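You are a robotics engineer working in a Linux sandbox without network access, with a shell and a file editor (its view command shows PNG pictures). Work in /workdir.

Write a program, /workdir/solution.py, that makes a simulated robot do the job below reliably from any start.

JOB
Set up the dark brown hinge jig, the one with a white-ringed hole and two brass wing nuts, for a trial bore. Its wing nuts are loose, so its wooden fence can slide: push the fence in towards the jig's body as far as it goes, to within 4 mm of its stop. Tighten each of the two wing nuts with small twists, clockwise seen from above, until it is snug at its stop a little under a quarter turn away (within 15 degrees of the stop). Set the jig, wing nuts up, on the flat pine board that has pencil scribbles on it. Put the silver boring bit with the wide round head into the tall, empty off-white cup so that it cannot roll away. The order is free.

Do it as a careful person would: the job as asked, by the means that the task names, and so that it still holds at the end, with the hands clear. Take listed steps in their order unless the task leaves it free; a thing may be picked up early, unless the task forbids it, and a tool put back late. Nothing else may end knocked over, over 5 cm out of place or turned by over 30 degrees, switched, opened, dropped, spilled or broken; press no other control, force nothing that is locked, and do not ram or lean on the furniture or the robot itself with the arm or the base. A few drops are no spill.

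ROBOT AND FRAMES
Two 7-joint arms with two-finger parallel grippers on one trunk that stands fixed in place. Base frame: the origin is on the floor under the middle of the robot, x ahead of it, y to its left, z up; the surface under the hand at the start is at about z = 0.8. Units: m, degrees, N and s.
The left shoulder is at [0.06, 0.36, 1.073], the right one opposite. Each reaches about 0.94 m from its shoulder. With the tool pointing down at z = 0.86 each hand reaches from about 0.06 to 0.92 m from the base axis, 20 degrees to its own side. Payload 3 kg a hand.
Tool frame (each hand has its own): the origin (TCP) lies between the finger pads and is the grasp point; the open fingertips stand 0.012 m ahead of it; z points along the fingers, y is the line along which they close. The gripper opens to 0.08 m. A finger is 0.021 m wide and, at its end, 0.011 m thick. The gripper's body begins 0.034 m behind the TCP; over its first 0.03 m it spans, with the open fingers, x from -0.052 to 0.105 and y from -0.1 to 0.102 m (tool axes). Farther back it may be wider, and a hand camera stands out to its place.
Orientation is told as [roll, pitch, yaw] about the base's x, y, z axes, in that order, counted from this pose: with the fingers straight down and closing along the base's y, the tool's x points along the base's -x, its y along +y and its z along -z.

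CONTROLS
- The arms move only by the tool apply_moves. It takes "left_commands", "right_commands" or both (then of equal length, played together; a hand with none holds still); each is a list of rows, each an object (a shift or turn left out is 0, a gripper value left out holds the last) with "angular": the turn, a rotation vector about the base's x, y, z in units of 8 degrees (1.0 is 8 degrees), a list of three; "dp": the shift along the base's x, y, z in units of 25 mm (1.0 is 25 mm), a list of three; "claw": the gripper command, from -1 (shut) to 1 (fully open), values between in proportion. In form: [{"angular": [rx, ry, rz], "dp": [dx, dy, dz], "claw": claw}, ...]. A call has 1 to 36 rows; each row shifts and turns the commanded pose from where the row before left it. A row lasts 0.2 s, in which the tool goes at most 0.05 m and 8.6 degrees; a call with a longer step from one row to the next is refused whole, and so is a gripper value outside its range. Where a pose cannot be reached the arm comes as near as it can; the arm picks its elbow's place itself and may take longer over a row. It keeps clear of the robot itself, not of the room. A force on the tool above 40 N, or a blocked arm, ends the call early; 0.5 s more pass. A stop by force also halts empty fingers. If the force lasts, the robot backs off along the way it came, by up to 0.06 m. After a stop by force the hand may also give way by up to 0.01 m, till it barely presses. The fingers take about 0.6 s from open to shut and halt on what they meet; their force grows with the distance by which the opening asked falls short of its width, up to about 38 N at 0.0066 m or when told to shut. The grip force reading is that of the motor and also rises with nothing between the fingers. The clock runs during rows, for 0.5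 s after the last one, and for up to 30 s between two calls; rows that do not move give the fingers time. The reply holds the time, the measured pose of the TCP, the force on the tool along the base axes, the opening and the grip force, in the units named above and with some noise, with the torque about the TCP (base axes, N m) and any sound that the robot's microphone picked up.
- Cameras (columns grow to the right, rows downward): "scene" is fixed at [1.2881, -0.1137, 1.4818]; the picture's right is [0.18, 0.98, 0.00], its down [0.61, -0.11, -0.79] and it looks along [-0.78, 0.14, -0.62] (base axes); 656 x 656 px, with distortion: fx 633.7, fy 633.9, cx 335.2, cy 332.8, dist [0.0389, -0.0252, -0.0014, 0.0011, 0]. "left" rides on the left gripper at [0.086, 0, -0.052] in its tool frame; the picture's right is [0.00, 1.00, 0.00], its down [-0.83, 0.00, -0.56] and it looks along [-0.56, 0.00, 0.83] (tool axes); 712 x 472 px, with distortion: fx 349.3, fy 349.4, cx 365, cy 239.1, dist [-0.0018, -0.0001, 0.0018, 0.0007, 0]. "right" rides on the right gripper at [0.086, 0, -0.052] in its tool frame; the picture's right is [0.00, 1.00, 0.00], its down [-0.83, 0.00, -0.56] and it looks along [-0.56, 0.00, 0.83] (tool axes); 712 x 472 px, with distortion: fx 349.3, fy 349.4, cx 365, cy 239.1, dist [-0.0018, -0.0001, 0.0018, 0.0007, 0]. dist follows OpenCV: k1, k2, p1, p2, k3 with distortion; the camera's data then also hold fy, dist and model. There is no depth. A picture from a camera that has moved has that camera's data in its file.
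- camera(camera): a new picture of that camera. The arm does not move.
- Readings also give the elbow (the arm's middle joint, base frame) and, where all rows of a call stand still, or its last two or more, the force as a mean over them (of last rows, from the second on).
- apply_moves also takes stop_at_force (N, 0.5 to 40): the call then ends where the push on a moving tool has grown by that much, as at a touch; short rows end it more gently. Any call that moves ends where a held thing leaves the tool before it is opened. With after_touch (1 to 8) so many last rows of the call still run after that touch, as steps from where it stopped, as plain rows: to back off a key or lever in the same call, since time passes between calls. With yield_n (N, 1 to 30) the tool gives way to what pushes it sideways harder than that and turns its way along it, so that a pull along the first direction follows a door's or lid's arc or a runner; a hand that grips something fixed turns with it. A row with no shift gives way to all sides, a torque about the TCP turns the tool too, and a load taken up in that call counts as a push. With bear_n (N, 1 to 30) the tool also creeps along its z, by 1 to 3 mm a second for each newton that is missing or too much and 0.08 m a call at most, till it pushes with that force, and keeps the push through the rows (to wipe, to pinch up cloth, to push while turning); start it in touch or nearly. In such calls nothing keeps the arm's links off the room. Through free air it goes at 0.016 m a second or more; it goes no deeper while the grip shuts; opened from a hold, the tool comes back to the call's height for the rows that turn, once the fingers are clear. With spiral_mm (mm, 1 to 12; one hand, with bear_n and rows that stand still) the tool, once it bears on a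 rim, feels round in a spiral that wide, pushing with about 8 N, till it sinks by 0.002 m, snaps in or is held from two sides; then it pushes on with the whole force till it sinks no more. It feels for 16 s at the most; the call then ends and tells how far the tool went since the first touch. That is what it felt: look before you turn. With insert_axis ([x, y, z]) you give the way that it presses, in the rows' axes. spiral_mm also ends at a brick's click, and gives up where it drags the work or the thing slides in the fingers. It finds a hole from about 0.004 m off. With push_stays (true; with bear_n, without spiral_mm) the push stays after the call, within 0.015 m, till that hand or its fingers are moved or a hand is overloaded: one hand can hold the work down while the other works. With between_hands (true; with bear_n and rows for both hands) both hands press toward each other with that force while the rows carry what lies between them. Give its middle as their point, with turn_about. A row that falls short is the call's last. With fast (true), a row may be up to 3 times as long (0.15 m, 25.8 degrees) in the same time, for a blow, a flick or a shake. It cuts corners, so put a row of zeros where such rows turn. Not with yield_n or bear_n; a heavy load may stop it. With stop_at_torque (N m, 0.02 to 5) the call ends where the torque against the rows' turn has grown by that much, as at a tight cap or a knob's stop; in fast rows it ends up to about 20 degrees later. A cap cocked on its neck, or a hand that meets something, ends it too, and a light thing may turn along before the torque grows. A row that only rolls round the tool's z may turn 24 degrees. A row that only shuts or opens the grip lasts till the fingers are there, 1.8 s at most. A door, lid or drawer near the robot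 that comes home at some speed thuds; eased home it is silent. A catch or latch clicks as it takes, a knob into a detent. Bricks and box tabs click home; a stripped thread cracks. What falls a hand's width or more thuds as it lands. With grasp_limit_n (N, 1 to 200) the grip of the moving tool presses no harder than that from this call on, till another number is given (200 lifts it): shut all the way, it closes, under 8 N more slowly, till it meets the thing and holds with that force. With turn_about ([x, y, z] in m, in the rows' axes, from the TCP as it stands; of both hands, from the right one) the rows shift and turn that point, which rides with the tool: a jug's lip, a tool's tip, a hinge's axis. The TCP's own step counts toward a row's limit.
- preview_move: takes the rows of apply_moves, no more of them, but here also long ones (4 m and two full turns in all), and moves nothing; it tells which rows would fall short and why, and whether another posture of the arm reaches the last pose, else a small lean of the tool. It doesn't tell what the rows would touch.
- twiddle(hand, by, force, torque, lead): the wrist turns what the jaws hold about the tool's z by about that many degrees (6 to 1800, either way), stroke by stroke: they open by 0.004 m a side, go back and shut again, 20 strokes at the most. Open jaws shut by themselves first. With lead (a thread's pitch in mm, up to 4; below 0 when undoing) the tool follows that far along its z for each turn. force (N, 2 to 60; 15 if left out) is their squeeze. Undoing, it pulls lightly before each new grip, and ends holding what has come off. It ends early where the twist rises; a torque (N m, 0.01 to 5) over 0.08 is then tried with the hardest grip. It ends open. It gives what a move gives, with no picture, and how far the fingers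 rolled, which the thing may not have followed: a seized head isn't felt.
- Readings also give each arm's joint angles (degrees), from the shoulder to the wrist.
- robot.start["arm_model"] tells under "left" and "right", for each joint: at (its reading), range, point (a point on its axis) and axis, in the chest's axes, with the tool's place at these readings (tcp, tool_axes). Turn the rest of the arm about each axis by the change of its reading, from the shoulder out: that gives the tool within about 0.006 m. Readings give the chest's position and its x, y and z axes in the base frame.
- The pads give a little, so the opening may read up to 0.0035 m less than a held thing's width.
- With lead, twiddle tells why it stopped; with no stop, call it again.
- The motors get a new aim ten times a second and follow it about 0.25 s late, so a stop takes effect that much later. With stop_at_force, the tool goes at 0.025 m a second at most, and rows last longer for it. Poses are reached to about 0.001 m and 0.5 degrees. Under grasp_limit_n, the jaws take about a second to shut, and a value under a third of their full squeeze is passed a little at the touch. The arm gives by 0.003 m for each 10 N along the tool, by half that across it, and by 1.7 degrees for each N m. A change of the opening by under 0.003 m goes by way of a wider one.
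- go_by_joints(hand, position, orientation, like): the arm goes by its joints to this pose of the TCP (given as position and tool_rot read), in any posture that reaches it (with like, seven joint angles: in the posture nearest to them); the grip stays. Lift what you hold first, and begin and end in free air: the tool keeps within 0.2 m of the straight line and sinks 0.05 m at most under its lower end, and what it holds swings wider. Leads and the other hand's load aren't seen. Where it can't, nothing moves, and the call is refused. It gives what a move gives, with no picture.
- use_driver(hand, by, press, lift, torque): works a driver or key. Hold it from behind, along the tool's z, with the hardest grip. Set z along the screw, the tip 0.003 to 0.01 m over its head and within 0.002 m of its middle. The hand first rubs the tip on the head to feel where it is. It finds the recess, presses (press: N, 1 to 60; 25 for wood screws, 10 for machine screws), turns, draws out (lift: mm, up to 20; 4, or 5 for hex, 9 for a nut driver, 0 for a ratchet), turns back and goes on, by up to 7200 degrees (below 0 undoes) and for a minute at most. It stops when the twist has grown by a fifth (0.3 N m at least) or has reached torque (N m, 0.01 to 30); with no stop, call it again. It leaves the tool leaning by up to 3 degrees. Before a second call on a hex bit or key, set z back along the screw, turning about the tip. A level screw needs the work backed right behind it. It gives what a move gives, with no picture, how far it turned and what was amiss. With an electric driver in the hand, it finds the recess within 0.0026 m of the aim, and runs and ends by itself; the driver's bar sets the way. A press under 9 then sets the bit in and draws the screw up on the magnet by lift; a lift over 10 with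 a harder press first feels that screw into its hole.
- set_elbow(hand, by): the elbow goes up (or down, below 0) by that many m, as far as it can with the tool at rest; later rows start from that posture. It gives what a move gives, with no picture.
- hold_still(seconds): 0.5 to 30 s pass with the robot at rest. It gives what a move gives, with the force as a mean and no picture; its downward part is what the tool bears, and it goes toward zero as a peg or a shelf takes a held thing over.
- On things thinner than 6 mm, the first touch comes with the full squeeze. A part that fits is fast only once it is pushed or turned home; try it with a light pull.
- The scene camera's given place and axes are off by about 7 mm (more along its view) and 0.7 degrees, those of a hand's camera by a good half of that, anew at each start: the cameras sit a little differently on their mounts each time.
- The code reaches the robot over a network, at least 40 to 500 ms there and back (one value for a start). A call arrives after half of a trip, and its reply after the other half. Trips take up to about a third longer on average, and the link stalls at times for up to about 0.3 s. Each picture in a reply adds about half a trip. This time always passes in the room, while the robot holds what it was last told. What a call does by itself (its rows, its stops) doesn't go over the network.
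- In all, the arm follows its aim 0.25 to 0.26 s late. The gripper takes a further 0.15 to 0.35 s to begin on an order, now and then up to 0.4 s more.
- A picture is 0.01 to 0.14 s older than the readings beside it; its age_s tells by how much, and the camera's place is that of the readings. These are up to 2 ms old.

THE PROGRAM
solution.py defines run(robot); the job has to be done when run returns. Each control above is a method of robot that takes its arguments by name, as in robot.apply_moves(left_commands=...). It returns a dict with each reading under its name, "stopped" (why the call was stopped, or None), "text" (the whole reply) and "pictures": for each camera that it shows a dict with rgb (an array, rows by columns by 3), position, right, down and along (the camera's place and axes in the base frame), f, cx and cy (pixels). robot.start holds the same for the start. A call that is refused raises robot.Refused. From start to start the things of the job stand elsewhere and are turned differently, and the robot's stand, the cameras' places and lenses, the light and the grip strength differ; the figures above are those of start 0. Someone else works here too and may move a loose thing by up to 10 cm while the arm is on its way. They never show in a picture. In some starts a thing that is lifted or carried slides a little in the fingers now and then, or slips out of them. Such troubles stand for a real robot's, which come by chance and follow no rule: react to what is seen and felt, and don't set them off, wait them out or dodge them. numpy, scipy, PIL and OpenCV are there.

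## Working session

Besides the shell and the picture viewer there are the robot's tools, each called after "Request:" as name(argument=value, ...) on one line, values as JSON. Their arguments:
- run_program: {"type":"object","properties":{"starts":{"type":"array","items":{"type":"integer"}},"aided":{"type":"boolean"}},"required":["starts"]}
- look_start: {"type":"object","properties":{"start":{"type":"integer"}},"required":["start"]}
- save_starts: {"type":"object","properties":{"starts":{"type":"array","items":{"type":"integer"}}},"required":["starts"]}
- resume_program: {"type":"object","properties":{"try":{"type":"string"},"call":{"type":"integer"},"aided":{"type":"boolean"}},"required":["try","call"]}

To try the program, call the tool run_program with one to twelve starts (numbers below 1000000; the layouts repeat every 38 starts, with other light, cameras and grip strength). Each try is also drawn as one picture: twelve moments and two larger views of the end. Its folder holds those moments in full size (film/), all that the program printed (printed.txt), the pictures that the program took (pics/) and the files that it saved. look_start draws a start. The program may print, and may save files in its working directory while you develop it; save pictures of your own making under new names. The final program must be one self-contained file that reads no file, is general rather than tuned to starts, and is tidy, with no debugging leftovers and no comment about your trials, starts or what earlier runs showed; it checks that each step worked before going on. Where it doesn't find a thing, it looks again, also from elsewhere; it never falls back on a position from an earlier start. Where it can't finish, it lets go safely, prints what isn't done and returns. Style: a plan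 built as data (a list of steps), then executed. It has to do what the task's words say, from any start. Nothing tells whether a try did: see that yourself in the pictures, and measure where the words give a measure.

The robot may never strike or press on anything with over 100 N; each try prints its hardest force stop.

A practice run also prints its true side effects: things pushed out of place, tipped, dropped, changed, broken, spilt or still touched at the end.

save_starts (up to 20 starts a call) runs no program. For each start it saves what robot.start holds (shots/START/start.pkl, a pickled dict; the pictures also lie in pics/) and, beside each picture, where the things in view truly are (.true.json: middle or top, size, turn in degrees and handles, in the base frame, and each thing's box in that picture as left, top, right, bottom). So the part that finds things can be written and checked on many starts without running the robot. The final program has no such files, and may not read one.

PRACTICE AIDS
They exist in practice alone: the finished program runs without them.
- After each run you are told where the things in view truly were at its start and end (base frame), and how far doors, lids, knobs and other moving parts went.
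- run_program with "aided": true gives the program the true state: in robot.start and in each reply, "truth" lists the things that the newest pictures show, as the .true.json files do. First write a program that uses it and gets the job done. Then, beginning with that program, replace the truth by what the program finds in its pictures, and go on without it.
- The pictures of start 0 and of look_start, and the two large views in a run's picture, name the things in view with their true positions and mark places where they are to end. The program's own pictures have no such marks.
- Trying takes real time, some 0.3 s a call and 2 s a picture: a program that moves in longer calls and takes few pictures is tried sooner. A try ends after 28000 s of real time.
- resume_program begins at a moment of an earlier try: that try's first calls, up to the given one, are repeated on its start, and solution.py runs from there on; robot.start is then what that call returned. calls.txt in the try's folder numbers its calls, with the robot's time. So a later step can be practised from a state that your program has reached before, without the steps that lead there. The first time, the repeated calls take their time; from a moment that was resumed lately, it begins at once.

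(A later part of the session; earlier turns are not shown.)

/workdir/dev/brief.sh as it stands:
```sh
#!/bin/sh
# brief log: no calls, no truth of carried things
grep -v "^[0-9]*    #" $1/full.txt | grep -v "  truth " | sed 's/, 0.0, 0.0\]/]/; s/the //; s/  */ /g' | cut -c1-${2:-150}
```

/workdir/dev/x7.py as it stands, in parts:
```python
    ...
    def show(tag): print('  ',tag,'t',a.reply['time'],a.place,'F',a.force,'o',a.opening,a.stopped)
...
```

Request:
run_program(starts=[76,78,83,87,89,91,92,94,95,96,98,99], aided=true)

```text
start 76: the simulator could not run this start; take another

start 78: the simulator could not run this start; take another

start 83: the simulator could not run this start; take another

start 87: the program ran to its end; ended at 758 s after 258 calls; force stops 0; side effects: none; picture: runs/021_start87/film.png
truly, at the start (base frame, m): jig fence middle [0.625, -0.042, 0.813], slid to 0.02 (shut 0.0, open 0.02); jig right wing cam middle [0.684, -0.09, 0.833], turned to 80.0 degrees (shut 0.0, open 80.0); jig left wing cam middle [0.68, 0.01, 0.833], turned to 80.0 degrees (shut 0.0, open 80.0); hinge boring jig middle [0.701, -0.039, 0.812], turned -88.0 degrees; pencil-marked pine board middle [0.412, -0.155, 0.809], turned -14.0 degrees; hinge cup bit middle [0.364, -0.388, 0.818], turned -11.0 degrees; mixing cup middle [0.382, 0.356, 0.845], turned 12.0 degrees; steel nail middle [0.615, 0.26, 0.846], slid to 0.0 (shut -0.012, open 0.02); copper nail middle [0.615, 0.39, 0.846], slid to 0.0 (shut -0.012, open 0.02); pine block with nails middle [0.615, 0.32, 0.819], turned -90.0 degrees; right long clamp screw handle middle [0.706, -0.477, 0.852], turned to -0.0 degrees (shut -3024.0, open 1080.0);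 sander switch middle [0.755, 0.359, 0.857], slid to 0.0 (shut 0.0, open 0.016); right long clamp clutch tab middle [0.75, -0.527, 0.853], turned to -0.0 degrees (shut 0.0, open 9.0); left long clamp screw handle middle [0.701, -0.168, 0.852], turned to 0.0 degrees (shut -3888.0, open 216.0); right long clamp sliding jaw middle [0.765, -0.542, 0.853], slid to 0.8714 (shut 0.068, open 1.0); right long clamp swivel pad middle [0.812, -0.485, 0.852], slid to -0.0 (shut -0.021, open 0.008)
truly, at the end (base frame, m): jig fence middle [0.429, -0.105, 0.832], slid to 0.0 (shut 0.0, open 0.02); jig right wing cam middle [0.369, -0.119, 0.852], turned to 4.1 degrees (shut 0.0, open 80.0); jig left wing cam middle [0.461, -0.159, 0.852], turned to 1.8 degrees (shut 0.0, open 80.0); hinge boring jig middle [0.407, -0.157, 0.831], turned 157.0 degrees; pencil-marked pine board middle [0.412, -0.155, 0.809], turned -14.0 degrees; hinge cup bit middle [0.38, 0.35, 0.844], turned -114.0 degrees; mixing cup middle [0.382, 0.356, 0.845], turned 12.0 degrees; pine scrap middle [0.61, 0.55, 0.809], turned -120.0 degrees; copper nail middle [0.615, 0.39, 0.846], slid to 0.0 (shut -0.012, open 0.02); battery pack middle [0.574, -0.806, 0.826], turned -90.0 degrees
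truly, parts that move: jig fence slides from 0 (shut) to 20 (open) mm: 20 at the start, -0 to 20 on the way, 0 at the end; jig right wing cam turns from 0 (shut) to 80 (open) degrees: 80 at the start, 4.1 to 80 on the way, 4.1 at the end; jig left wing cam turns from 0 (shut) to 80 (open) degrees: 80 at the start, 1.8 to 80 on the way, 1.8 at the end; steel nail slides from -12 (shut) to 20 (open) mm: 0 at the start, 0 to 0 on the way, 0 at the end; copper nail slides from -12 (shut) to 20 (open) mm: 0 at the start, 0 to 0 on the way, 0 at the end; right long clamp screw handle turns from -3024 (shut) to 1080 (open) degrees: -0 at the start, -0 to -0 on the way, -0 at the end; sander switch slides from 0 (shut) to 16 (open) mm: 0 at the start, 0 to 0 on the way, 0 at the end; right long clamp clutch tab turns from 0 (shut) to 9 (open) degrees: -0 at the start, -0 to -0 on the way, -0 at the end
Done: the boring bit is in the cup; the jig is on the board with its fence in; the first wing nut is snug; the second wing nut is snug.
758 real 2681 cpu 262

start 89: the simulator could not run this start; take another

start 91: the simulator could not run this start; take another

start 92: the program ran to its end; ended at 1596 s after 548 calls; force stops 0; side effects: none; picture: runs/021_start92/film.png
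truly, at the start (base frame, m): jig fence middle [0.792, 0.038, 0.813], slid to 0.02 (shut 0.0, open 0.02); jig right wing cam middle [0.856, -0.004, 0.833], turned to 80.0 degrees (shut 0.0, open 80.0); jig left wing cam middle [0.842, 0.095, 0.833], turned to 80.0 degrees (shut 0.0, open 80.0); hinge boring jig middle [0.868, 0.048, 0.812], turned -82.0 degrees; pencil-marked pine board middle [0.426, -0.049, 0.809], turned -138.0 degrees; hinge cup bit middle [0.336, -0.241, 0.818], turned -47.0 degrees; mixing cup middle [0.298, 0.358, 0.845], turned 71.0 degrees; copper nail middle [0.565, 0.29, 0.846], slid to 0.0 (shut -0.012, open 0.02); steel nail middle [0.565, 0.16, 0.846], slid to 0.0 (shut -0.012, open 0.02); sander switch middle [0.705, 0.259, 0.857], slid to 0.0 (shut 0.0, open 0.016); pine block with nails middle [0.565, 0.22, 0.819], turned -90.0 degrees; cordless palm sander middle [0.74, 0.266, 0.855], turned -90.0 degrees; battery pack middle [0.74, 0.333, 0.866], turned -90.0 degrees; sander pad middle [0.74, 0.25, 0.808], turned to 0.0 degrees (shut 0.0, open 360.0); pine scrap middle [0.56, 0.45, 0.809], turned -120.0 degrees; left long clamp screw handle middle [0.651, -0.268, 0.852], turned to 0.0 degrees (shut -3888.0, open 216.0)
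truly, at the end (base frame, m): jig fence middle [0.396, -0.006, 0.832], slid to 0.0 (shut 0.0, open 0.02); jig right wing cam middle [0.375, -0.065, 0.852], turned to 2.5 degrees (shut 0.0, open 80.0); jig left wing cam middle [0.458, -0.009, 0.852], turned to 2.5 degrees (shut 0.0, open 80.0); hinge boring jig middle [0.427, -0.053, 0.831], turned -146.0 degrees; pencil-marked pine board middle [0.426, -0.049, 0.809], turned -138.0 degrees; hinge cup bit middle [0.439, -0.285, 0.84], turned -109.0 degrees; mixing cup middle [0.298, 0.358, 0.845], turned 71.0 degrees; pine scrap middle [0.56, 0.45, 0.809], turned -120.0 degrees; right long clamp screw handle middle [0.655, -0.577, 0.852], turned to -0.0 degrees (shut -3024.0, open 1080.0)
truly, parts that move: jig fence slides from 0 (shut) to 20 (open) mm: 20 at the start, -0 to 20 on the way, 0 at the end; jig right wing cam turns from 0 (shut) to 80 (open) degrees: 80 at the start, 2.5 to 80 on the way, 2.5 at the end; jig left wing cam turns from 0 (shut) to 80 (open) degrees: 80 at the start, 2.5 to 80 on the way, 2.5 at the end; copper nail slides from -12 (shut) to 20 (open) mm: 0 at the start, 0 to 0 on the way, 0 at the end; steel nail slides from -12 (shut) to 20 (open) mm: 0 at the start, 0 to 0 on the way, 0 at the end; sander switch slides from 0 (shut) to 16 (open) mm: 0 at the start, 0 to 0 on the way, 0 at the end; sander pad turns from 0 (shut) to 360 (open) degrees: 0 at the start, 0 to 0 on the way, 0 at the end; left long clamp screw handle turns from -3888 (shut) to 216 (open) degrees: 0 at the start, 0 to 0 on the way, 0 at the end
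Setback: the bit did not come down on the cup's bottom.
Setback: the boring bit is no longer where it was seen.
Setback: the bit did not come down on the cup's bottom.
Setback: the bit did not come down on the cup's bottom.
Setback: the bit did not come down on the cup's bottom.
Setback: the fingers are 0 mm apart, so they do not hold the bit's shank.
Setback: the bit did not come down on the cup's bottom.
Setback: the bit did not come down on the cup's bottom.
Setback: the bit did not come down on the cup's bottom.
Setback: the bit did not come down on the cup's bottom.
Not done: the boring bit is in the cup.
1596 real 4092 cpu 420

start 94: the program ran to its end; ended at 990 s after 353 calls; force stops 1, the hardest at 40 N; side effects: none; picture: runs/021_start94/film.png
truly, at the start (base frame, m): jig fence middle [0.672, -0.14, 0.813], slid to 0.02 (shut 0.0, open 0.02); jig right wing cam middle [0.688, -0.214, 0.833], turned to 80.0 degrees (shut 0.0, open 80.0); jig left wing cam middle [0.748, -0.134, 0.833], turned to 80.0 degrees (shut 0.0, open 80.0); hinge boring jig middle [0.733, -0.186, 0.812], turned -127.0 degrees; pencil-marked pine board middle [0.379, -0.139, 0.809], turned -76.0 degrees; hinge cup bit middle [0.521, -0.292, 0.818], turned -175.0 degrees; mixing cup middle [0.392, 0.286, 0.845], turned 106.0 degrees; copper nail middle [0.665, 0.14, 0.846], slid to 0.0 (shut -0.012, open 0.02); steel nail middle [0.665, 0.01, 0.846], slid to 0.0 (shut -0.012, open 0.02); pine block with nails middle [0.665, 0.07, 0.819], turned -90.0 degrees; sander switch middle [0.805, 0.109, 0.857], slid to 0.0 (shut 0.0, open 0.016); pine scrap middle [0.66, 0.3, 0.809], turned -120.0 degrees; battery pack middle [0.84, 0.183, 0.866], turned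 -90.0 degrees; cordless palm sander middle [0.84, 0.117, 0.855], turned -90.0 degrees
truly, at the end (base frame, m): jig fence middle [0.329, -0.149, 0.832], slid to -0.0 (shut 0.0, open 0.02); jig right wing cam middle [0.371, -0.195, 0.852], turned to -0.0 degrees (shut 0.0, open 80.0); jig left wing cam middle [0.361, -0.095, 0.852], turned to 5.6 degrees (shut 0.0, open 80.0); hinge boring jig middle [0.385, -0.143, 0.831], turned -84.0 degrees; pencil-marked pine board middle [0.379, -0.139, 0.809], turned -76.0 degrees; hinge cup bit middle [0.387, 0.288, 0.844], turned 173.0 degrees; mixing cup middle [0.392, 0.286, 0.845], turned 106.0 degrees
truly, parts that move: jig fence slides from 0 (shut) to 20 (open) mm: 20 at the start, -0 to 20 on the way, -0 at the end; jig right wing cam turns from 0 (shut) to 80 (open) degrees: 80 at the start, -0 to 80 on the way, -0 at the end; jig left wing cam turns from 0 (shut) to 80 (open) degrees: 80 at the start, 5.6 to 80 on the way, 5.6 at the end; copper nail slides from -12 (shut) to 20 (open) mm: 0 at the start, 0 to 0 on the way, 0 at the end; steel nail slides from -12 (shut) to 20 (open) mm: 0 at the start, 0 to 0 on the way, 0 at the end; sander switch slides from 0 (shut) to 16 (open) mm: 0 at the start, 0 to 0 on the way, 0 at the end; sander pad turns from 0 (shut) to 360 (open) degrees: 0 at the start, 0 to 0 on the way, 0 at the end; left long clamp sliding jaw slides from 68 (shut) to 1000 (open) mm: 876.5 at the start, 876.5 to 876.5 on the way, 876.5 at the end
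Setback: the right hand did not arrive (out of reach).
Setback: the right hand did not arrive (stopped in row 3 (right hand): the force on the tool changed by as much as was asked; the commanded pose now lies on the row's line, as far along as the tool got).
Done: the boring bit is in the cup; the jig is on the board with its fence in; the first wing nut is snug; the second wing nut is snug.
990 real 3031 cpu 316

start 95: the program ran to its end; ended at 1132 s after 378 calls; force stops 2, the hardest at 40 N; side effects: none; picture: runs/021_start95/film.png
truly, at the start (base frame, m): jig fence middle [0.724, 0.111, 0.813], slid to 0.02 (shut 0.0, open 0.02); jig right wing cam middle [0.717, 0.035, 0.833], turned to 80.0 degrees (shut 0.0, open 80.0); jig left wing cam middle [0.798, 0.094, 0.833], turned to 80.0 degrees (shut 0.0, open 80.0); hinge boring jig middle [0.769, 0.049, 0.812], turned -144.0 degrees; pencil-marked pine board middle [0.437, -0.063, 0.809], turned 81.0 degrees; hinge cup bit middle [0.292, -0.475, 0.818], turned -170.0 degrees; mixing cup middle [0.435, 0.452, 0.845], turned 26.0 degrees; left long clamp clutch tab middle [0.689, -0.233, 0.853], turned to -0.0 degrees (shut 0.0, open 9.0); left long clamp sliding jaw middle [0.703, -0.216, 0.853], slid to 0.8765 (shut 0.068, open 1.0); left long clamp screw handle middle [0.651, -0.268, 0.852], turned to 0.0 degrees (shut -3888.0, open 216.0); left long clamp swivel pad middle [0.758, -0.274, 0.852], slid to 0.0 (shut -0.027, open 0.002); corner block middle [0.834, -0.284, 0.838], turned -90.0 degrees; sander switch middle [0.705, 0.259, 0.857], slid to 0.0 (shut 0.0, open 0.016); battery pack middle [0.74, 0.333, 0.866], turned -90.0 degrees; copper nail middle [0.565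, 0.29, 0.846], slid to 0.0 (shut -0.012, open 0.02); cordless palm sander middle [0.74, 0.266, 0.855], turned -90.0 degrees
truly, at the end (base frame, m): jig fence middle [0.387, -0.032, 0.832], slid to 0.0 (shut 0.0, open 0.02); jig right wing cam middle [0.406, -0.091, 0.852], turned to 0.6 degrees (shut 0.0, open 80.0); jig left wing cam middle [0.438, 0.003, 0.852], turned to 7.6 degrees (shut 0.0, open 80.0); hinge boring jig middle [0.44, -0.05, 0.831], turned -109.0 degrees; pencil-marked pine board middle [0.437, -0.063, 0.809], turned 81.0 degrees; hinge cup bit middle [0.437, 0.445, 0.844], turned -49.0 degrees; mixing cup middle [0.435, 0.452, 0.845], turned 26.0 degrees; pine scrap middle [0.56, 0.45, 0.809], turned -120.0 degrees; right long clamp screw handle middle [0.655, -0.577, 0.852], turned to -0.0 degrees (shut -3024.0, open 1080.0)
truly, parts that move: jig fence slides from 0 (shut) to 20 (open) mm: 20 at the start, -0 to 20 on the way, 0 at the end; jig right wing cam turns from 0 (shut) to 80 (open) degrees: 80 at the start, 0.6 to 80 on the way, 0.6 at the end; jig left wing cam turns from 0 (shut) to 80 (open) degrees: 80 at the start, 7.6 to 80 on the way, 7.6 at the end; left long clamp clutch tab turns from 0 (shut) to 9 (open) degrees: -0 at the start, -0 to -0 on the way, -0 at the end; left long clamp sliding jaw slides from 68 (shut) to 1000 (open) mm: 876.5 at the start, 876.5 to 876.5 on the way, 876.5 at the end; left long clamp screw handle turns from -3888 (shut) to 216 (open) degrees: 0 at the start, 0 to 0 on the way, 0 at the end; left long clamp swivel pad slides from -27 (shut) to 2 (open) mm: 0 at the start, 0 to 0 on the way, 0 at the end; sander switch slides from 0 (shut) to 16 (open) mm: 0 at the start, 0 to 0 on the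 way, 0 at the end
Setback: the fingers are 0 mm apart, so they do not hold the bit's shank.
Setback: the hinge jig slipped out of the left hand.
Setback: the hinge jig slipped out of the left hand.
Done: the boring bit is in the cup; the jig is on the board with its fence in; the first wing nut is snug; the second wing nut is snug.
1132 real 3262 cpu 363

start 96: the program ran to its end; ended at 614 s after 226 calls; force stops 0; side effects: none; picture: runs/021_start96/film.png
truly, at the start (base frame, m): jig fence middle [0.916, -0.306, 0.813], slid to 0.02 (shut 0.0, open 0.02); jig right wing cam middle [0.964, -0.247, 0.833], turned to 80.0 degrees (shut 0.0, open 80.0); jig left wing cam middle [0.864, -0.251, 0.833], turned to 80.0 degrees (shut 0.0, open 80.0); hinge boring jig middle [0.913, -0.23, 0.812], turned 2.0 degrees; pencil-marked pine board middle [0.355, -0.171, 0.809], turned -180.0 degrees; hinge cup bit middle [0.351, -0.696, 0.818], turned -117.0 degrees; mixing cup middle [0.401, 0.096, 0.845], turned 8.0 degrees; battery pack middle [0.74, 0.083, 0.866], turned -90.0 degrees; sander switch middle [0.705, 0.009, 0.857], slid to 0.0 (shut 0.0, open 0.016); copper nail middle [0.565, 0.04, 0.846], slid to 0.0 (shut -0.012, open 0.02); left long clamp screw handle middle [0.651, -0.518, 0.852], turned to 0.0 degrees (shut -3888.0, open 216.0); cordless palm sander middle [0.74, 0.017, 0.855], turned -90.0 degrees; left long clamp clutch tab middle [0.689, -0.483, 0.853], turned to -0.0 degrees (shut 0.0, open 9.0); left long clamp sliding jaw middle [0.704, -0.466, 0.853], slid to 0.8765 (shut 0.068, open 1.0); steel nail middle [0.565, -0.09, 0.846], slid to 0.0 (shut -0.012, open 0.02); pine block with nails middle [0.565,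 -0.03, 0.819], turned -90.0 degrees
truly, at the end (base frame, m): jig fence middle [0.361, -0.121, 0.832], slid to 0.0 (shut 0.0, open 0.02); jig right wing cam middle [0.307, -0.153, 0.852], turned to 2.6 degrees (shut 0.0, open 80.0); jig left wing cam middle [0.407, -0.164, 0.852], turned to 1.4 degrees (shut 0.0, open 80.0); hinge boring jig middle [0.355, -0.177, 0.831], turned 174.0 degrees; pencil-marked pine board middle [0.355, -0.171, 0.809], turned 180.0 degrees; hinge cup bit middle [0.395, 0.094, 0.844], turned -153.0 degrees; mixing cup middle [0.401, 0.096, 0.845], turned 8.0 degrees; left long clamp screw handle middle [0.651, -0.518, 0.852], turned to 0.0 degrees (shut -3888.0, open 216.0)
truly, parts that move: jig fence slides from 0 (shut) to 20 (open) mm: 20 at the start, -0 to 20 on the way, 0 at the end; jig right wing cam turns from 0 (shut) to 80 (open) degrees: 80 at the start, 2.6 to 80 on the way, 2.6 at the end; jig left wing cam turns from 0 (shut) to 80 (open) degrees: 80 at the start, 1.4 to 80 on the way, 1.4 at the end; sander switch slides from 0 (shut) to 16 (open) mm: 0 at the start, 0 to 0 on the way, 0 at the end; copper nail slides from -12 (shut) to 20 (open) mm: 0 at the start, 0 to 0 on the way, 0 at the end; left long clamp screw handle turns from -3888 (shut) to 216 (open) degrees: 0 at the start, 0 to 0 on the way, 0 at the end; left long clamp clutch tab turns from 0 (shut) to 9 (open) degrees: -0 at the start, -0 to -0 on the way, -0 at the end; left long clamp sliding jaw slides from 68 (shut) to 1000 (open) mm: 876.5 at the start, 876.5 to 876.5 on the way, 876.5 at the end
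Done: the boring bit is in the cup; the jig is on the board with its fence in; the first wing nut is snug; the second wing nut is snug.
614 real 2579 cpu 237

start 98: the program ran to its end; ended at 772 s after 263 calls; force stops 0; side effects: none; picture: runs/021_start98/film.png
truly, at the start (base frame, m): jig fence middle [0.626, 0.129, 0.813], slid to 0.02 (shut 0.0, open 0.02); jig right wing cam middle [0.584, 0.066, 0.833], turned to 80.0 degrees (shut 0.0, open 80.0); jig left wing cam middle [0.683, 0.079, 0.833], turned to 80.0 degrees (shut 0.0, open 80.0); hinge boring jig middle [0.637, 0.054, 0.812], turned -172.0 degrees; pencil-marked pine board middle [0.449, -0.155, 0.809], turned -29.0 degrees; hinge cup bit middle [0.435, -0.403, 0.818], turned -130.0 degrees; mixing cup middle [0.397, 0.189, 0.845], turned -9.0 degrees; copper nail middle [0.565, 0.34, 0.846], slid to 0.0 (shut -0.012, open 0.02); sander switch middle [0.705, 0.309, 0.857], slid to 0.0 (shut 0.0, open 0.016); steel nail middle [0.565, 0.21, 0.846], slid to 0.0 (shut -0.012, open 0.02); battery pack middle [0.74, 0.383, 0.866], turned -90.0 degrees; pine block with nails middle [0.565, 0.27, 0.819], turned -90.0 degrees; cordless palm sander middle [0.74, 0.316, 0.855], turned -90.0 degrees; left long clamp screw handle middle [0.651, -0.218, 0.852], turned to 0.0 degrees (shut -3888.0, open 216.0); left long clamp clutch tab middle [0.689, -0.183, 0.853], turned to -0.0 degrees (shut 0.0, open 9.0); left long clamp sliding jaw middle [0.703, -0.166, 0.853], slid to 0.8765 (shut 0.068, open 1.0)
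truly, at the end (base frame, m): jig fence middle [0.473, -0.108, 0.832], slid to -0.0 (shut 0.0, open 0.02); jig right wing cam middle [0.411, -0.101, 0.852], turned to 6.1 degrees (shut 0.0, open 80.0); jig left wing cam middle [0.484, -0.169, 0.852], turned to 4.3 degrees (shut 0.0, open 80.0); hinge boring jig middle [0.435, -0.149, 0.831], turned 137.0 degrees; pencil-marked pine board middle [0.449, -0.155, 0.809], turned -29.0 degrees; hinge cup bit middle [0.393, 0.191, 0.844], turned 146.0 degrees; mixing cup middle [0.397, 0.189, 0.845], turned -8.0 degrees; pine scrap middle [0.56, 0.5, 0.809], turned -120.0 degrees; right long clamp screw handle middle [0.656, -0.527, 0.852], turned to -0.0 degrees (shut -3024.0, open 1080.0); pine scrap middle [0.59, -0.73, 0.809], turned -20.0 degrees; copper nail middle [0.565, 0.34, 0.846], slid to 0.0 (shut -0.012, open 0.02)
truly, parts that move: jig fence slides from 0 (shut) to 20 (open) mm: 20 at the start, -0 to 20 on the way, -0 at the end; jig right wing cam turns from 0 (shut) to 80 (open) degrees: 80 at the start, 6.1 to 80 on the way, 6.1 at the end; jig left wing cam turns from 0 (shut) to 80 (open) degrees: 80 at the start, 4.3 to 80 on the way, 4.3 at the end; copper nail slides from -12 (shut) to 20 (open) mm: 0 at the start, 0 to 0 on the way, 0 at the end; sander switch slides from 0 (shut) to 16 (open) mm: 0 at the start, 0 to 0 on the way, 0 at the end; steel nail slides from -12 (shut) to 20 (open) mm: 0 at the start, 0 to 0 on the way, 0 at the end; left long clamp screw handle turns from -3888 (shut) to 216 (open) degrees: 0 at the start, 0 to 0 on the way, 0 at the end; left long clamp clutch tab turns from 0 (shut) to 9 (open) degrees: -0 at the start, -0 to -0 on the way, -0 at the end
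Setback: the boring bit slipped out of the right hand.
Done: the boring bit is in the cup; the jig is on the board with its fence in; the first wing nut is snug; the second wing nut is snug.
772 real 2803 cpu 325

start 99: the program ran to its end; ended at 818 s after 270 calls; force stops 0; side effects: none; picture: runs/021_start99/film.png
truly, at the start (base frame, m): jig fence middle [0.855, 0.049, 0.813], slid to 0.02 (shut 0.0, open 0.02); jig right wing cam middle [0.794, 0.094, 0.833], turned to 80.0 degrees (shut 0.0, open 80.0); jig left wing cam middle [0.802, -0.005, 0.833], turned to 80.0 degrees (shut 0.0, open 80.0); hinge boring jig middle [0.779, 0.043, 0.812], turned 94.0 degrees; pencil-marked pine board middle [0.497, -0.059, 0.809], turned -90.0 degrees; hinge cup bit middle [0.33, -0.107, 0.818], turned -93.0 degrees; mixing cup middle [0.354, 0.436, 0.845], turned 149.0 degrees; copper nail middle [0.565, 0.34, 0.846], slid to 0.0 (shut -0.012, open 0.02); left long clamp screw handle middle [0.651, -0.218, 0.852], turned to 0.0 degrees (shut -3888.0, open 216.0); left long clamp clutch tab middle [0.689, -0.183, 0.853], turned to -0.0 degrees (shut 0.0, open 9.0); steel nail middle [0.565, 0.21, 0.846], slid to 0.0 (shut -0.012, open 0.02); sander switch middle [0.705, 0.309, 0.857], slid to 0.0 (shut 0.0, open 0.016); left long clamp sliding jaw middle [0.703, -0.166, 0.853], slid to 0.8765 (shut 0.068, open 1.0); pine block with nails middle [0.565, 0.27, 0.819], turned -90.0 degrees; left long clamp swivel pad middle [0.758, -0.224, 0.852], slid to 0.0 (shut -0.027, open 0.002); battery pack middle [0.74, 0.383, 0.866], turned -90.0 degrees
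truly, at the end (base frame, m): jig fence middle [0.549, -0.048, 0.832], slid to 0.0 (shut 0.0, open 0.02); jig right wing cam middle [0.518, 0.006, 0.852], turned to 1.1 degrees (shut 0.0, open 80.0); jig left wing cam middle [0.507, -0.093, 0.852], turned to 2.8 degrees (shut 0.0, open 80.0); hinge boring jig middle [0.494, -0.041, 0.831], turned 83.0 degrees; pencil-marked pine board middle [0.497, -0.059, 0.809], turned -90.0 degrees; hinge cup bit middle [0.354, 0.43, 0.844], turned -96.0 degrees; mixing cup middle [0.354, 0.436, 0.845], turned 149.0 degrees; pine scrap middle [0.56, 0.5, 0.809], turned -120.0 degrees; right long clamp screw handle middle [0.656, -0.527, 0.852], turned to -0.0 degrees (shut -3024.0, open 1080.0); pine scrap middle [0.59, -0.73, 0.809], turned -20.0 degrees; copper nail middle [0.565, 0.34, 0.846], slid to 0.0 (shut -0.012, open 0.02)
truly, parts that move: jig fence slides from 0 (shut) to 20 (open) mm: 20 at the start, -0 to 20 on the way, 0 at the end; jig right wing cam turns from 0 (shut) to 80 (open) degrees: 80 at the start, 1.1 to 80 on the way, 1.1 at the end; jig left wing cam turns from 0 (shut) to 80 (open) degrees: 80 at the start, 2.8 to 80 on the way, 2.8 at the end; copper nail slides from -12 (shut) to 20 (open) mm: 0 at the start, 0 to 0 on the way, 0 at the end; left long clamp screw handle turns from -3888 (shut) to 216 (open) degrees: 0 at the start, 0 to 0 on the way, 0 at the end; left long clamp clutch tab turns from 0 (shut) to 9 (open) degrees: -0 at the start, -0 to -0 on the way, -0 at the end; steel nail slides from -12 (shut) to 20 (open) mm: 0 at the start, 0 to 0 on the way, 0 at the end; sander switch slides from 0 (shut) to 16 (open) mm: 0 at the start, 0 to 0 on the way, 0 at the end
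Setback: the fingers are 0 mm apart, so they do not hold the bit's shank.
Done: the boring bit is in the cup; the jig is on the board with its fence in; the first wing nut is snug; the second wing nut is snug.
818 real 2839 cpu 267
```

```bash
cd /workdir && ls -d runs/021*; free -m; cat /sys/fs/cgroup/memory.events 2>/dev/null; cat /sys/fs/cgroup/memory.max /sys/fs/cgroup/memory.peak 2>/dev/null; dmesg 2>/dev/null | tail -3; for s in 76 78 83 89 91; do tail -n 1 runs/021_start$s/full.txt 2>&1 | cut -c1-150; done; df -h /workdir | tail -1; du -sh runs
```

```text
runs/021_start76
runs/021_start78
runs/021_start83
runs/021_start87
runs/021_start89
runs/021_start91
runs/021_start92
runs/021_start94
runs/021_start95
runs/021_start96
runs/021_start98
runs/021_start99
               total        used        free      shared  buff/cache   available
Mem:            3987         338        3681          13         182        3648
Swap:              0           0           0
438 ACTION slide_jig_clear
139    #66 apply r 25 {'stop_at_force': 14} [0.4049, -0.2953, 0.9396] [0.1, -0.1, 104.9] F [-0.6, 0.4, -1.5] o 0.0092 
166  see the boring bit 0.42 [0.272, -0.38, 0.816, 279.148, 9.0, 0.0] err [-0.3 -1.4 22. ] -9.9
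383 ACTION slide_jig_clear
144  see the scribbled board 0.76 [0.456, -0.005, 0.8, 11.609, 0.0, 0.0] err [-0.5 -0.2 -0. ] -0.4
/dev/vda        252G  2.8G   79G   4% /
1.2G	runs
```

```bash
cd /workdir && cat > dev/trouble.sh <<'EOF'
#!/bin/sh
# run, lines before, lines after, max count
grep -m ${4:-9} -B$2 -A$3 TROUBLE $1/full.txt | sed 's/  */ /g; s/stop_at_force/saf/; s/the //g; s/, /,/g; s/hinge //' | cut -c1-150
EOF
chmod +x dev/trouble.sh; echo == 92; dev/trouble.sh runs/021_start92 9 0 3; echo == 94;  dev/trouble.sh runs/021_start94 9 1
```

```text
== 92
157 ACTION lower_bit_into_cup
157 choose tall cup [6] of (12,) 0.19 first 8.30
161 truth cup bit [0.479,-0.256,1.002] -92.0 -> [0.3,0.353,0.996] -81.0 100
161 #78 go_by r 0 [0.2992,0.3587,1.0299] [0.0,0.0,180.0] F [0.4,0.5,-1.8] o 0.0093 
162 glance tall cup 0.48 moved 0.2 err [ 0.7 0.3 -0. ] 0.0
164 truth cup bit [0.3,0.353,0.996] -81.0 -> [0.299,0.352,0.961] -81.0 100
164 #81 apply r 2 [0.298,0.358,0.9954] [-0.1,-0.1,179.9] F [0.1,-0.4,-0.6] o 0.0093 
169 truth cup bit [0.299,0.352,0.961] -81.0 -> [0.299,0.352,0.911] -81.0 100
169 #82 apply r 27 {'saf': 3} [0.2984,0.3581,0.9448] [0.0,-0.1,179.9] F [0.3,0.0,-0.5] o 0.0093 
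169 TROUBLE bit did not come down on cup's bottom
--
226 #102 go_by l 0 [0.3648,0.1304,1.005] [18.0,9.8,-0.2] F [0.0,0.8,0.4] o 0.0447 
233 #105 go_by l 0 [0.4303,0.1946,1.0048] [-18.1,10.0,-90.0] F [-0.4,-1.0,0.5] o 0.0447 
234 see boring bit 0.31 [0.36,0.2,0.814,14.329,-90.0,0.0] err [-16.4 -13.7 4. ] 156.3
234 choose boring bit [1,3] of (2,12) 0.29 first 3.60
266 #108 go_by l 0 [0.3598,0.5802,1.15] [0.0,-0.1,-0.1] F [0.3,-1.3,0.6] o 0.0447 
269 #109 apply r 1 [0.3601,-0.5802,1.1503] [0.1,0.3,0.1] F [0.1,-0.6,-0.5] o 0.0324 
273 #110 go_by r 0 [0.3606,0.2006,1.015] [0.0,0.0,90.2] F [-0.2,0.5,-0.6] o 0.0324 
274 #111 apply r 3 [0.3605,0.2002,0.9651] [0.1,0.0,89.7] F [0.9,-0.3,0.3] o 0.0324 
276 glance boring bit 0.07 moved 1.1 err [-17.4 -13.2 4. ] 161.3
276 TROUBLE boring bit is no longer where it was seen
--
351 truth cup bit [0.353,0.195,0.841] -142.0 -> [0.353,0.196,0.997] -142.0 100
351 #132 apply r 8 [0.3567,0.2016,1.0297] [-0.4,0.0,120.1] F [0.2,-0.4,-1.1] o 0.0095 
354 truth cup bit [0.353,0.196,0.997] -142.0 -> [0.298,0.352,0.997] -112.0 100
354 #133 go_by r 0 [0.2987,0.3584,1.0292] [0.0,-0.1,149.8] F [0.1,0.6,-1.1] o 0.0095 
356 glance tall cup 0.48 moved 0.8 err [ 0.2 0. -0. ] 0.0
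358 truth cup bit [0.298,0.352,0.997] -112.0 -> [0.298,0.352,0.962] -112.0 100
358 #136 apply r 2 [0.2989,0.3584,0.9949] [-0.1,-0.1,150.2] F [0.2,-0.1,-1.8] o 0.0095 
364 truth cup bit [0.298,0.352,0.962] -112.0 -> [0.298,0.352,0.913] -113.0 99
364 #137 apply r 27 {'saf': 3} [0.2985,0.3579,0.9456] [0.0,0.2,150.3] F [-0.5,-0.3,-1.7] o 0.0095 
364 TROUBLE bit did not come down on cup's bottom
== 94
82 #51 go_by r 0 [0.5656,-0.3455,1.0074] [18.3,10.3,30.1] F [-0.5,-0.8,-0.3] o 0.0802 
86 #54 go_by r 0 [0.5923,-0.262,1.0073] [18.0,10.2,120.1] F [0.4,0.1,0.2] o 0.0802 
87 see boring bit 0.26 [0.549,-0.29,0.816,184.325,9.0,0.0] err [ 0.3 -0. -0. ] -0.7
87 choose boring bit [1,0] of (2,24) 0.48 first inf
103 #57 apply r 1 [0.5923,-0.2623,1.0072] [17.9,10.2,120.0] F [0.0,-0.1,0.4] o 0.0326 
106 #58 go_by r 0 [0.5337,-0.2907,0.9538] [-0.2,0.0,-175.5] F [-0.4,0.0,-0.2] o 0.0326 
107 #59 apply r 3 [0.5356,-0.2916,0.9028] [0.1,-0.1,-176.0] F [0.1,-0.1,-0.6] o 0.0326 
108 glance boring bit 0.16 moved 0.7 err [-0. -0.6 -0. ] 1.2
111 #62 apply r 11 {'saf': 6} [0.5302,-0.2892,0.8513] [0.1,-0.1,-175.5] F [-0.6,0.0,0.1] o 0.0326 
111 TROUBLE right hand did not arrive (out of reach)
112 #63 apply r 1 [0.5303,-0.2893,0.8514] [0.1,0.0,-175.5] F [0.1,-0.1,0.4] o 0.0382 
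--
516 choose jig [1,1,0] of (2,2,1) 0.69 first inf
549 #189 apply r 1 [0.4129,-0.086,1.0034] [17.9,10.1,150.0] F [0.4,0.6,-0.5] o 0.0799 
552 #190 go_by r 0 [0.7011,-0.1601,0.9814] [8.2,0.0,52.8] F [0.4,-0.5,-0.6] o 0.0799 
554 #191 apply r 3 [0.6994,-0.1596,0.9321] [8.1,0.0,53.0] F [-1.2,0.6,0.2] o 0.0799 
555 glance jig 0.61 moved 1.1 err [ 1.5 1.6 -0. ] 0.1
560 #194 apply r 17 {'saf': 6} [0.6997,-0.1604,0.8503] [7.7,0.0,53.3] F [0.4,-0.9,0.2] o 0.0799 
562 #195 apply r 4 {'saf': 6} [0.701,-0.1574,0.8325] [7.8,0.0,53.4] F [-0.2,-0.6,0.4] o 0.0799 
564 #196 apply r 3 [0.692,-0.1526,0.8341] [8.2,-0.1,52.8] F [-0.4,0.3,-0.4] o 0.0799 
565 #197 apply r 4 {'saf': 8} [0.6904,-0.1517,0.8285] [4.7,0.0,53.0] F [-0.1,0.9,0.3] o 0.0799 stopped in row 3 (right hand): force on tool changed by
565 TROUBLE right hand did not arrive (stopped in row 3 (right hand): force on tool changed by as much as was asked; commanded pose now lies on row's 
566 #198 apply r 1 [0.6905,-0.152,0.8288] [4.2,0.0,52.9] F [0.4,0.3,0.2] o 0.0799 
```

```bash
cd /workdir && for s in 94 95; do echo == $s; grep -B3 -A2 "stopped in row.*force on the tool \(pass\|went\|ro\|exce\|reach\)\|above\|40 N" runs/021_start$s/full.txt | sed 's/  */ /g; s/stop_at_force/saf/; s/the //g; s/, /,/g; s/hinge //' | cut -c1-170; done; grep -h "stopped" runs/021_start9[45]/full.txt | sed 's/.*stopped in row [0-9]* //' | sort | uniq -c; echo == 95;  dev/trouble.sh runs/021_start95 7 1; echo == 99;  dev/trouble.sh runs/021_start99 9 1
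```

```text
== 94
668 #231 apply r 3 [0.7261,-0.1812,0.922] [-0.4,-0.3,139.9] F [0.0,-1.0,-0.7] o 0.0 
673 #232 apply r 19 {'saf': 4} [0.7256,-0.1791,0.8358] [0.2,0.2,140.2] F [0.0,-0.7,-0.3] o 0.0 stopped in row 19 (right hand): force on tool changed by as mu
674 #233 apply r 4 {'bear_n': 6} [0.726,-0.1788,0.8357] [0.1,0.3,140.2] F [-1.4,-3.1,5.3] o 0.0 
676 #234 apply r 10 {'bear_n': 11.999999999999998} [0.7308,-0.1785,0.8361] [0.0,0.1,140.3] F [0.3,0.6,0.3] o 0.0 stopped in row 2 (right hand): force on tool passed its l
678 #235 apply r 7 [0.7306,-0.1773,0.9698] [0.0,0.2,140.3] F [-0.4,0.3,0.3] o 0.0 
680 #236 go_by r 0 [0.7544,-0.1991,1.0198] [0.1,9.7,150.0] F [0.1,0.1,-0.2] o 0.0 
== 95
752 #238 apply r 3 [0.641,-0.035,0.9217] [-0.3,0.1,60.1] F [-0.3,-0.2,-0.3] o 0.0001 
757 #239 apply r 19 {'saf': 4} [0.6414,-0.039,0.8359] [-0.2,0.1,59.6] F [-0.5,0.0,0.8] o 0.0001 stopped in row 19 (right hand): force on tool changed by as mu
758 #240 apply r 4 {'bear_n': 6} [0.6415,-0.039,0.8359] [0.0,0.0,59.7] F [-2.6,-2.0,5.9] o 0.0001 
760 #241 apply r 4 {'bear_n': 12.0} [0.6422,-0.041,0.836] [0.1,-0.1,59.7] F [-0.5,0.0,-0.4] o 0.0097 stopped in row 3 (right hand): force on tool passed its limit 
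763 #242 apply r 7 [0.6422,-0.0425,0.9681] [0.1,-0.1,59.7] F [-0.3,0.1,-0.3] o 0.0 
765 #243 go_by r 0 [0.6626,-0.0647,1.0195] [0.0,10.1,90.1] F [0.2,0.1,0.8] o 0.0 
--
802 #255 apply r 3 [0.6413,-0.0367,0.9199] [0.1,0.0,-159.9] F [0.3,-0.4,1.1] o 0.0 
808 #256 apply r 19 {'saf': 4} [0.6416,-0.0369,0.8359] [0.1,0.0,-160.4] F [0.9,-0.1,-0.3] o 0.0 stopped in row 19 (right hand): force on tool changed by as mu
810 #257 apply r 4 {'bear_n': 6} [0.6416,-0.0368,0.8359] [0.0,0.0,-160.4] F [-1.3,-1.0,6.4] o 0.0 
811 #258 apply r 4 {'bear_n': 11.999999999999998} [0.6452,-0.0403,0.8359] [0.0,0.0,-160.3] F [-1.0,1.0,0.4] o 0.0 stopped in row 3 (right hand): force on tool passed its 
814 #259 apply r 7 [0.6443,-0.0406,0.9707] [0.0,0.0,-160.3] F [-0.3,-0.1,0.0] o 0.0 
816 #260 go_by r 0 [0.6669,-0.0626,1.0196] [-0.1,10.2,-150.0] F [0.7,-0.4,0.3] o 0.0 
      2 (left hand): the force on the tool changed by as muc
      1 (left hand): the force on the tool changed by as much
      2 (left hand): the held thing left the tool; the comma
      8 (right hand): the force on the tool changed by as mu
      2 (right hand): the force on the tool changed by as muc
      1 (right hand): the force on the tool changed by as much as was asked; the commanded pose now lies on the row's line, as far along as the tool got)
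      3 (right hand): the force on the tool passed its limit 
== 95
126 #58 go_by r 0 [0.3045,-0.4735,0.9562] [-0.1,-15.1,-170.2] F [-0.7,-1.0,0.4] o 0.032 
127 #59 apply r 3 [0.3038,-0.474,0.907] [0.2,-15.0,-170.8] F [-0.8,0.1,1.0] o 0.032 
129 glance boring bit 0.21 moved 0.7 err [-1. -0.6 -0. ] -0.2
133 truth cup bit [0.292,-0.475,0.818] -170.0 -> [0.284,-0.535,0.817] 133.0 22
133 #62 apply r 12 {'saf': 6} [0.3062,-0.473,0.852] [0.2,-15.0,-170.3] F [0.8,-0.1,-0.1] o 0.032 
135 #63 apply r 8 {'saf': 6} [0.3028,-0.4742,0.8155] [-0.2,-14.7,-170.2] F [0.8,-0.7,0.3] o 0.032 
137 #64 apply r 1 [0.3026,-0.4741,0.8156] [-0.2,-14.7,-170.2] F [0.2,0.0,0.4] o 0.0001 
137 TROUBLE fingers are 0 mm apart,so they do not hold bit's shank
138 #65 apply r 1 [0.3026,-0.4741,0.8156] [-0.2,-14.7,-170.2] F [-0.2,0.3,0.4] o 0.0059 
--
459 #150 apply l 3 [0.7371,0.093,0.8331] [7.5,-0.1,36.0] F [0.7,0.4,-1.1] o 0.0799 
461 #151 apply l 4 {'saf': 8} [0.734,0.0958,0.8208] [0.1,0.1,35.9] F [1.4,-1.8,1.3] o 0.0799 
464 truth boring jig [0.767,0.051,0.812] -144.0 -> [0.759,0.063,0.812] -144.0 0
464 #152 apply l 1 [0.7337,0.0966,0.8201] [0.2,0.2,35.8] F [-0.4,-1.0,-0.5] o 0.0535 
464 ACTION set_jig_on_board
464 choose scribbled board [12] of (54,) 0.30 first 1.00
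470 #153 apply l 23 {'saf': 14} [0.7343,0.0962,0.9292] [0.2,0.1,35.8] F [-0.6,0.1,1.0] o 0.0001 stopped in row 23 (left hand): held thing left tool; c
470 TROUBLE jig slipped out of left hand
473 #154 apply l 1 [0.7344,0.0962,0.9292] [0.2,0.1,35.8] F [-0.9,0.7,0.1] o 0.0061 
--
607 #192 apply l 1 [0.7246,0.0812,0.8191] [-0.3,0.1,-144.9] F [-2.6,-0.5,-0.1] o 0.0541 
607 ACTION set_jig_on_board
607 choose scribbled board [39] of (54,) 0.23 first 2.21
611 truth boring jig [0.749,0.047,0.812] -145.0 -> [0.748,0.047,0.855] -145.0 0
611 #193 apply l 9 {'saf': 14} [0.7239,0.0814,0.8623] [-0.3,0.2,-144.9] F [0.4,-0.7,-4.4] o 0.0535 
614 truth boring jig [0.748,0.047,0.855] -145.0 -> [0.673,-0.008,0.812] -133.0 0
614 #194 apply l 24 [0.5967,-0.0247,0.8636] [-0.1,0.2,-123.7] F [-0.4,0.4,0.5] o 0.0 stopped in row 13 (left hand): held thing left tool; comma
614 TROUBLE jig slipped out of left hand
617 #195 apply l 1 [0.5973,-0.0241,0.8639] [-0.1,0.3,-123.8] F [0.1,-0.2,0.4] o 0.006 
== 99
90 choose boring bit [1,2] of (2,24) 3.13 first 4.79
105 #57 apply r 1 [0.3268,-0.0307,1.0074] [-17.9,10.1,-0.1] F [0.9,-0.6,-0.1] o 0.0327 
112 #58 go_by r 0 [0.329,-0.0939,0.9598] [11.8,-0.1,-92.8] F [0.1,0.7,0.0] o 0.0327 
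113 #59 apply r 3 [0.3307,-0.0952,0.9089] [12.1,0.1,-92.8] F [0.3,0.2,0.5] o 0.0327 
114 glance boring bit 0.19 moved 2.6 err [-1.8 -1.8 -0. ] -3.9
118 truth cup bit [0.33,-0.107,0.818] -93.0 -> [0.284,-0.053,0.817] -77.0 22
118 #62 apply r 11 {'saf': 6} [0.328,-0.0939,0.8551] [12.1,0.1,-92.4] F [-0.7,-0.8,0.5] o 0.0327 
120 #63 apply r 8 {'saf': 6} [0.3302,-0.0943,0.8204] [12.1,0.0,-92.9] F [0.9,0.5,0.1] o 0.0327 
122 #64 apply r 1 [0.3304,-0.0943,0.8203] [12.1,0.0,-92.9] F [-0.2,0.8,-0.1] o 0.0 
122 TROUBLE fingers are 0 mm apart,so they do not hold bit's shank
123 #65 apply r 1 [0.3303,-0.0943,0.8203] [12.1,0.0,-92.9] F [-0.7,-0.2,0.0] o 0.0059 
```

```bash
cd /workdir && dev/brief.sh runs/021_start95 130 | sed -n '14,50p'; ls runs/021_start95/relief*.png | wc -l; python3 - <<'EOF'
import cv2,numpy as np,glob
r='runs/021_start95'
n=len(glob.glob(r+'/relief*.png'))
ims=[]
for i in (6,7,10,11,12,13):
    im=cv2.imread(f'{r}/relief{i}.png')[100:260,527+130:527+400]; ims.append(cv2.resize(im,None,fx=1.5,fy=1.5,interpolation=cv2.INTER_NEAREST))
cv2.imwrite('/tmp/a.png',np.vstack([np.hstack(ims[:3]),np.hstack(ims[3:])]))
EOF
```

```text
268 ACTION lower_bit_into_cup
268 choose tall cup [1] of (12,) 0.12 first 0.13
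274 glance tall cup 0.42 moved 1.0 err [-0.6 -0.8 -0. ] 0.0
309 see tall cup 0.68 [0.435, 0.451, 0.8, -8.189] clutter 0.621 err [ 0.2 -0.7 -0. ] 0.0
344 see hinge jig 0.74 [0.769, 0.05, 0.8, 215.981] gap 0.0200 wings [81.0, 80.0] true [0.02, 80.0, 80.0] err [-0.3 0.6 -0. ] -0.0
344 ACTION slide_jig_clear
399 see scribbled board 0.77 [0.437, -0.064, 0.8, 81.484] err [ 0.3 -1.1 -0. ] 0.5
399 choose hinge jig [0] of (169,) 0.30 first 0.30
399 ACTION push_fence_in
399 choose hinge jig [0, 1, 0] of (2, 2, 1) 0.30 first 7.09
449 glance hinge jig 0.59 moved 0.6 err [-0.9 0.5 -0. ] 0.0
464 ACTION set_jig_on_board
464 choose scribbled board [12] of (54,) 0.30 first 1.00
470 TROUBLE hinge jig slipped out of the left hand
491 see hinge jig 0.73 [0.76, 0.062, 0.8, 215.907] gap 0.0000 wings [82.0, 81.0] true [0.0, 80.0, 80.0] err [ 0.3 -0.4 -0. ] -0.1
491 ACTION slide_jig_clear
491 choose hinge jig [113] of (169,) 1.05 first 0.65
491 choose hinge jig [0, 8] of (2, 504) 0.07 first 2.60
528 glance hinge jig 0.60 moved 0.3 err [ 0.1 -0.1 -0. ] -0.1
561 see hinge jig 0.73 [0.752, 0.043, 0.8, 215.292] gap 0.0000 wings [81.0, 80.0] true [0.0, 80.0, 80.0] err [-0.2 0.1 -0. ] 0.3
561 choose hinge jig [0] of (169,) 0.17 first 0.17
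561 ACTION push_fence_in
561 choose hinge jig [0, 0, 0] of (2, 2, 1) 0.17 first 0.17
593 glance hinge jig 0.60 moved 0.2 err [-0.4 0.1 -0. ] 0.2
607 ACTION set_jig_on_board
607 choose scribbled board [39] of (54,) 0.23 first 2.21
614 TROUBLE hinge jig slipped out of the left hand
644 see hinge jig 0.74 [0.674, -0.008, 0.8, 227.421] gap 0.0000 wings [80.0, 80.0] true [0.0, 80.0, 80.0] err [ 0.8 -0.3 -0. ] 0.4
667 see hinge jig 0.75 [0.674, -0.008, 0.8, 227.454] gap 0.0000 wings [80.0, 79.0] true [0.0, 80.0, 80.0] err [ 0.6 -0.2 -0. ] 0.5
667 ACTION slide_jig_clear
667 choose hinge jig [121] of (169,) 1.45 first 2.35
667 choose hinge jig [1, 36] of (2, 504) 0.07 first 0.18
691 glance hinge jig 0.59 moved 0.1 err [ 0.6 -0.1 -0. ] 0.3
723 see hinge jig 0.72 [0.662, -0.054, 0.8, 228.249] gap 0.0000 wings [79.0, 80.0] true [0.0, 80.0, 80.0] err [-0.1 -0.3 -0. ] 0.2
723 choose hinge jig [134] of (169,) 1.05 first 0.35
723 choose hinge jig [1, 12] of (2, 504) 0.08 first 0.19
748 glance hinge jig 0.62 moved 0.4 err [-0.2 -0.7 -0. ] 0.2
18
```

View /tmp/a.png

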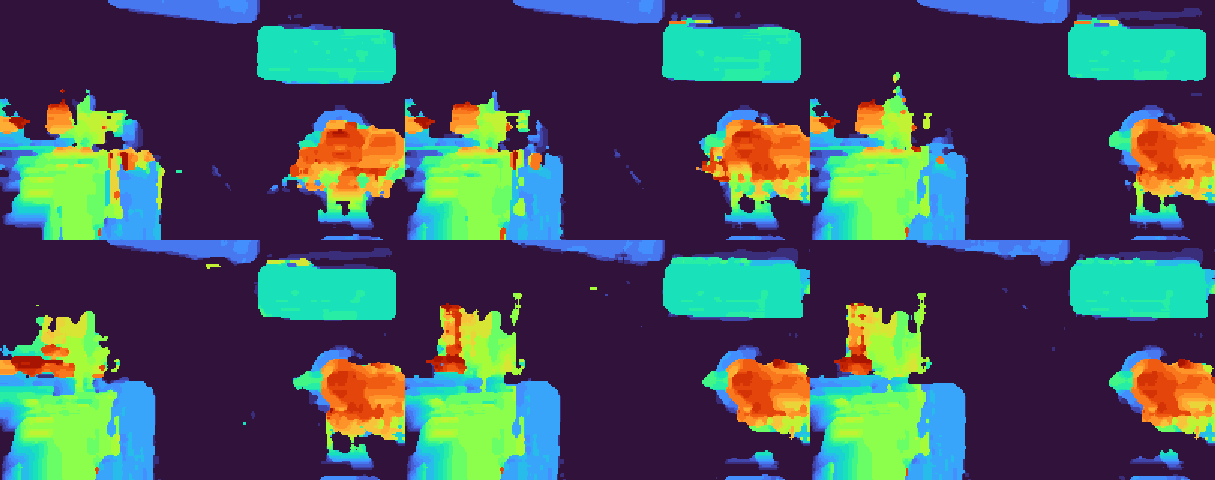

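```bash
cd /workdir && dev/brief.sh runs/021_start95 130 | sed -n '51,62p'; dev/brief.sh runs/021_start94 130 | grep -A22 "ACTION slide" | head -24; cat > dev/show.py <<'EOF'
import sys,glob,cv2,numpy as np
# show.py scale run:call run:call ...   (nearest picture at or after the call)
k=float(sys.argv[1]); ims=[]
for a in sys.argv[2:]:
    run,c=a.split(':'); fs=sorted((int(f.split('/')[-1].split('_')[0]),f) for f in glob.glob(f'runs/{run}/pics/*.png'))
    f=next(f for n,f in fs if n>=int(c)); ims.append(cv2.resize(cv2.imread(f),None,fx=k,fy=k,interpolation=cv2.INTER_AREA)); print(f)
n=2 if k>.6 else 3
ims+=[ims[0]*0]*(-len(ims)%n)
cv2.imwrite('/tmp/a.png',np.vstack([np.hstack(ims[i:i+n]) for i in range(0,len(ims),n)]))
EOF
python3 dev/show.py .8 021_start95:235 021_start95:243 021_start94:228 021_start94:236
```

```text
780 see hinge jig 0.71 [0.662, -0.055, 0.8, 228.356] gap 0.0000 wings [80.0, 80.0] true [0.0002, 80.0, 80.0] err [ 0.3 -0.3 -0. ] 
780 choose hinge jig [141] of (169,) 1.16 first 1.65
780 choose hinge jig [1, 40] of (2, 504) 0.06 first 0.19
800 glance hinge jig 0.62 moved 0.2 err [ 0.4 -0.1 -0. ] 0.3
828 see hinge jig 0.71 [0.664, -0.056, 0.8, 228.532] gap 0.0000 wings [80.0, 80.0] true [0.0002, 80.0, 80.0] err [ 0.1 -0.8 -0. ] 
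828 choose hinge jig [92] of (169,) 1.15 first 0.65
828 choose hinge jig [1, 44] of (2, 504) 0.11 first 0.19
846 glance hinge jig 0.60 moved 0.3 err [-0.1 -1. -0. ] -0.5
861 ACTION push_fence_in
875 see hinge jig 0.70 [0.649, -0.059, 0.8, 228.928] gap 0.0000 wings [80.0, 80.0] true [0.0002, 80.0, 80.0] err [-0. -0.9 -0. ] -
875 choose hinge jig [0, 0, 0] of (2, 2, 1) 6.15 first 6.15
907 glance hinge jig 0.58 moved 0.5 err [-0.3 -0.4 -0. ] -0.1
488 ACTION slide_jig_clear
516 see scribbled board 0.78 [0.379, -0.138, 0.8, 104.2] err [ 0.1 0.9 -0. ] 0.2
516 choose hinge jig [0] of (169,) 0.69 first 0.69
516 ACTION push_fence_in
516 choose hinge jig [1, 1, 0] of (2, 2, 1) 0.69 first inf
555 glance hinge jig 0.61 moved 1.1 err [ 1.5 1.6 -0. ] 0.1
565 TROUBLE right hand did not arrive (stopped in row 3 (right hand): the force on the tool changed by as much as was asked; the c
587 see hinge jig 0.70 [0.732, -0.184, 0.8, 233.111] gap 0.0200 wings [81.0, 80.0] true [0.02, 80.0, 80.0] err [ 0.1 1.4 -0. ] 0.1
587 ACTION slide_jig_clear
587 choose hinge jig [148] of (169,) 1.34 first 0.85
587 choose hinge jig [1, 32] of (2, 504) 0.07 first inf
614 glance hinge jig 0.61 moved 0.6 err [-0.4 1. -0. ] 0.1
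641 see hinge jig 0.72 [0.749, -0.197, 0.8, 234.041] gap 0.0200 wings [80.0, 80.0] true [0.02, 80.0, 80.0] err [ 0. 1.3 -0. ] 0.0
641 choose hinge jig [157] of (169,) 1.60 first 4.28
641 choose hinge jig [1, 28] of (2, 504) 0.13 first inf
665 glance hinge jig 0.59 moved 0.3 err [-0.2 1.3 -0. ] -0.1
691 see hinge jig 0.72 [0.751, -0.197, 0.8, 232.971] gap 0.0200 wings [80.0, 80.0] true [0.02, 80.0, 80.0] err [-0.2 1. -0. ] -0.0
691 choose hinge jig [150] of (169,) 1.49 first 4.28
691 choose hinge jig [1, 12] of (2, 504) 0.09 first inf
726 glance hinge jig 0.62 moved 1.0 err [ 0.5 1.7 -0. ] 0.1
760 see hinge jig 0.68 [0.805, -0.237, 0.8, 248.094] gap 0.0195 wings [80.0, 80.0] true [0.02, 80.0, 80.0] err [ 0.2 0.9 -0. ] 0.1
760 choose hinge jig [0] of (169,) 2.85 first 2.85
760 ACTION push_fence_in
760 choose hinge jig [1, 1, 0] of (2, 2, 1) 2.85 first inf
runs/021_start95/pics/240_right.png
runs/021_start95/pics/243_right.png
runs/021_start94/pics/230_right.png
runs/021_start94/pics/240_right.png
```

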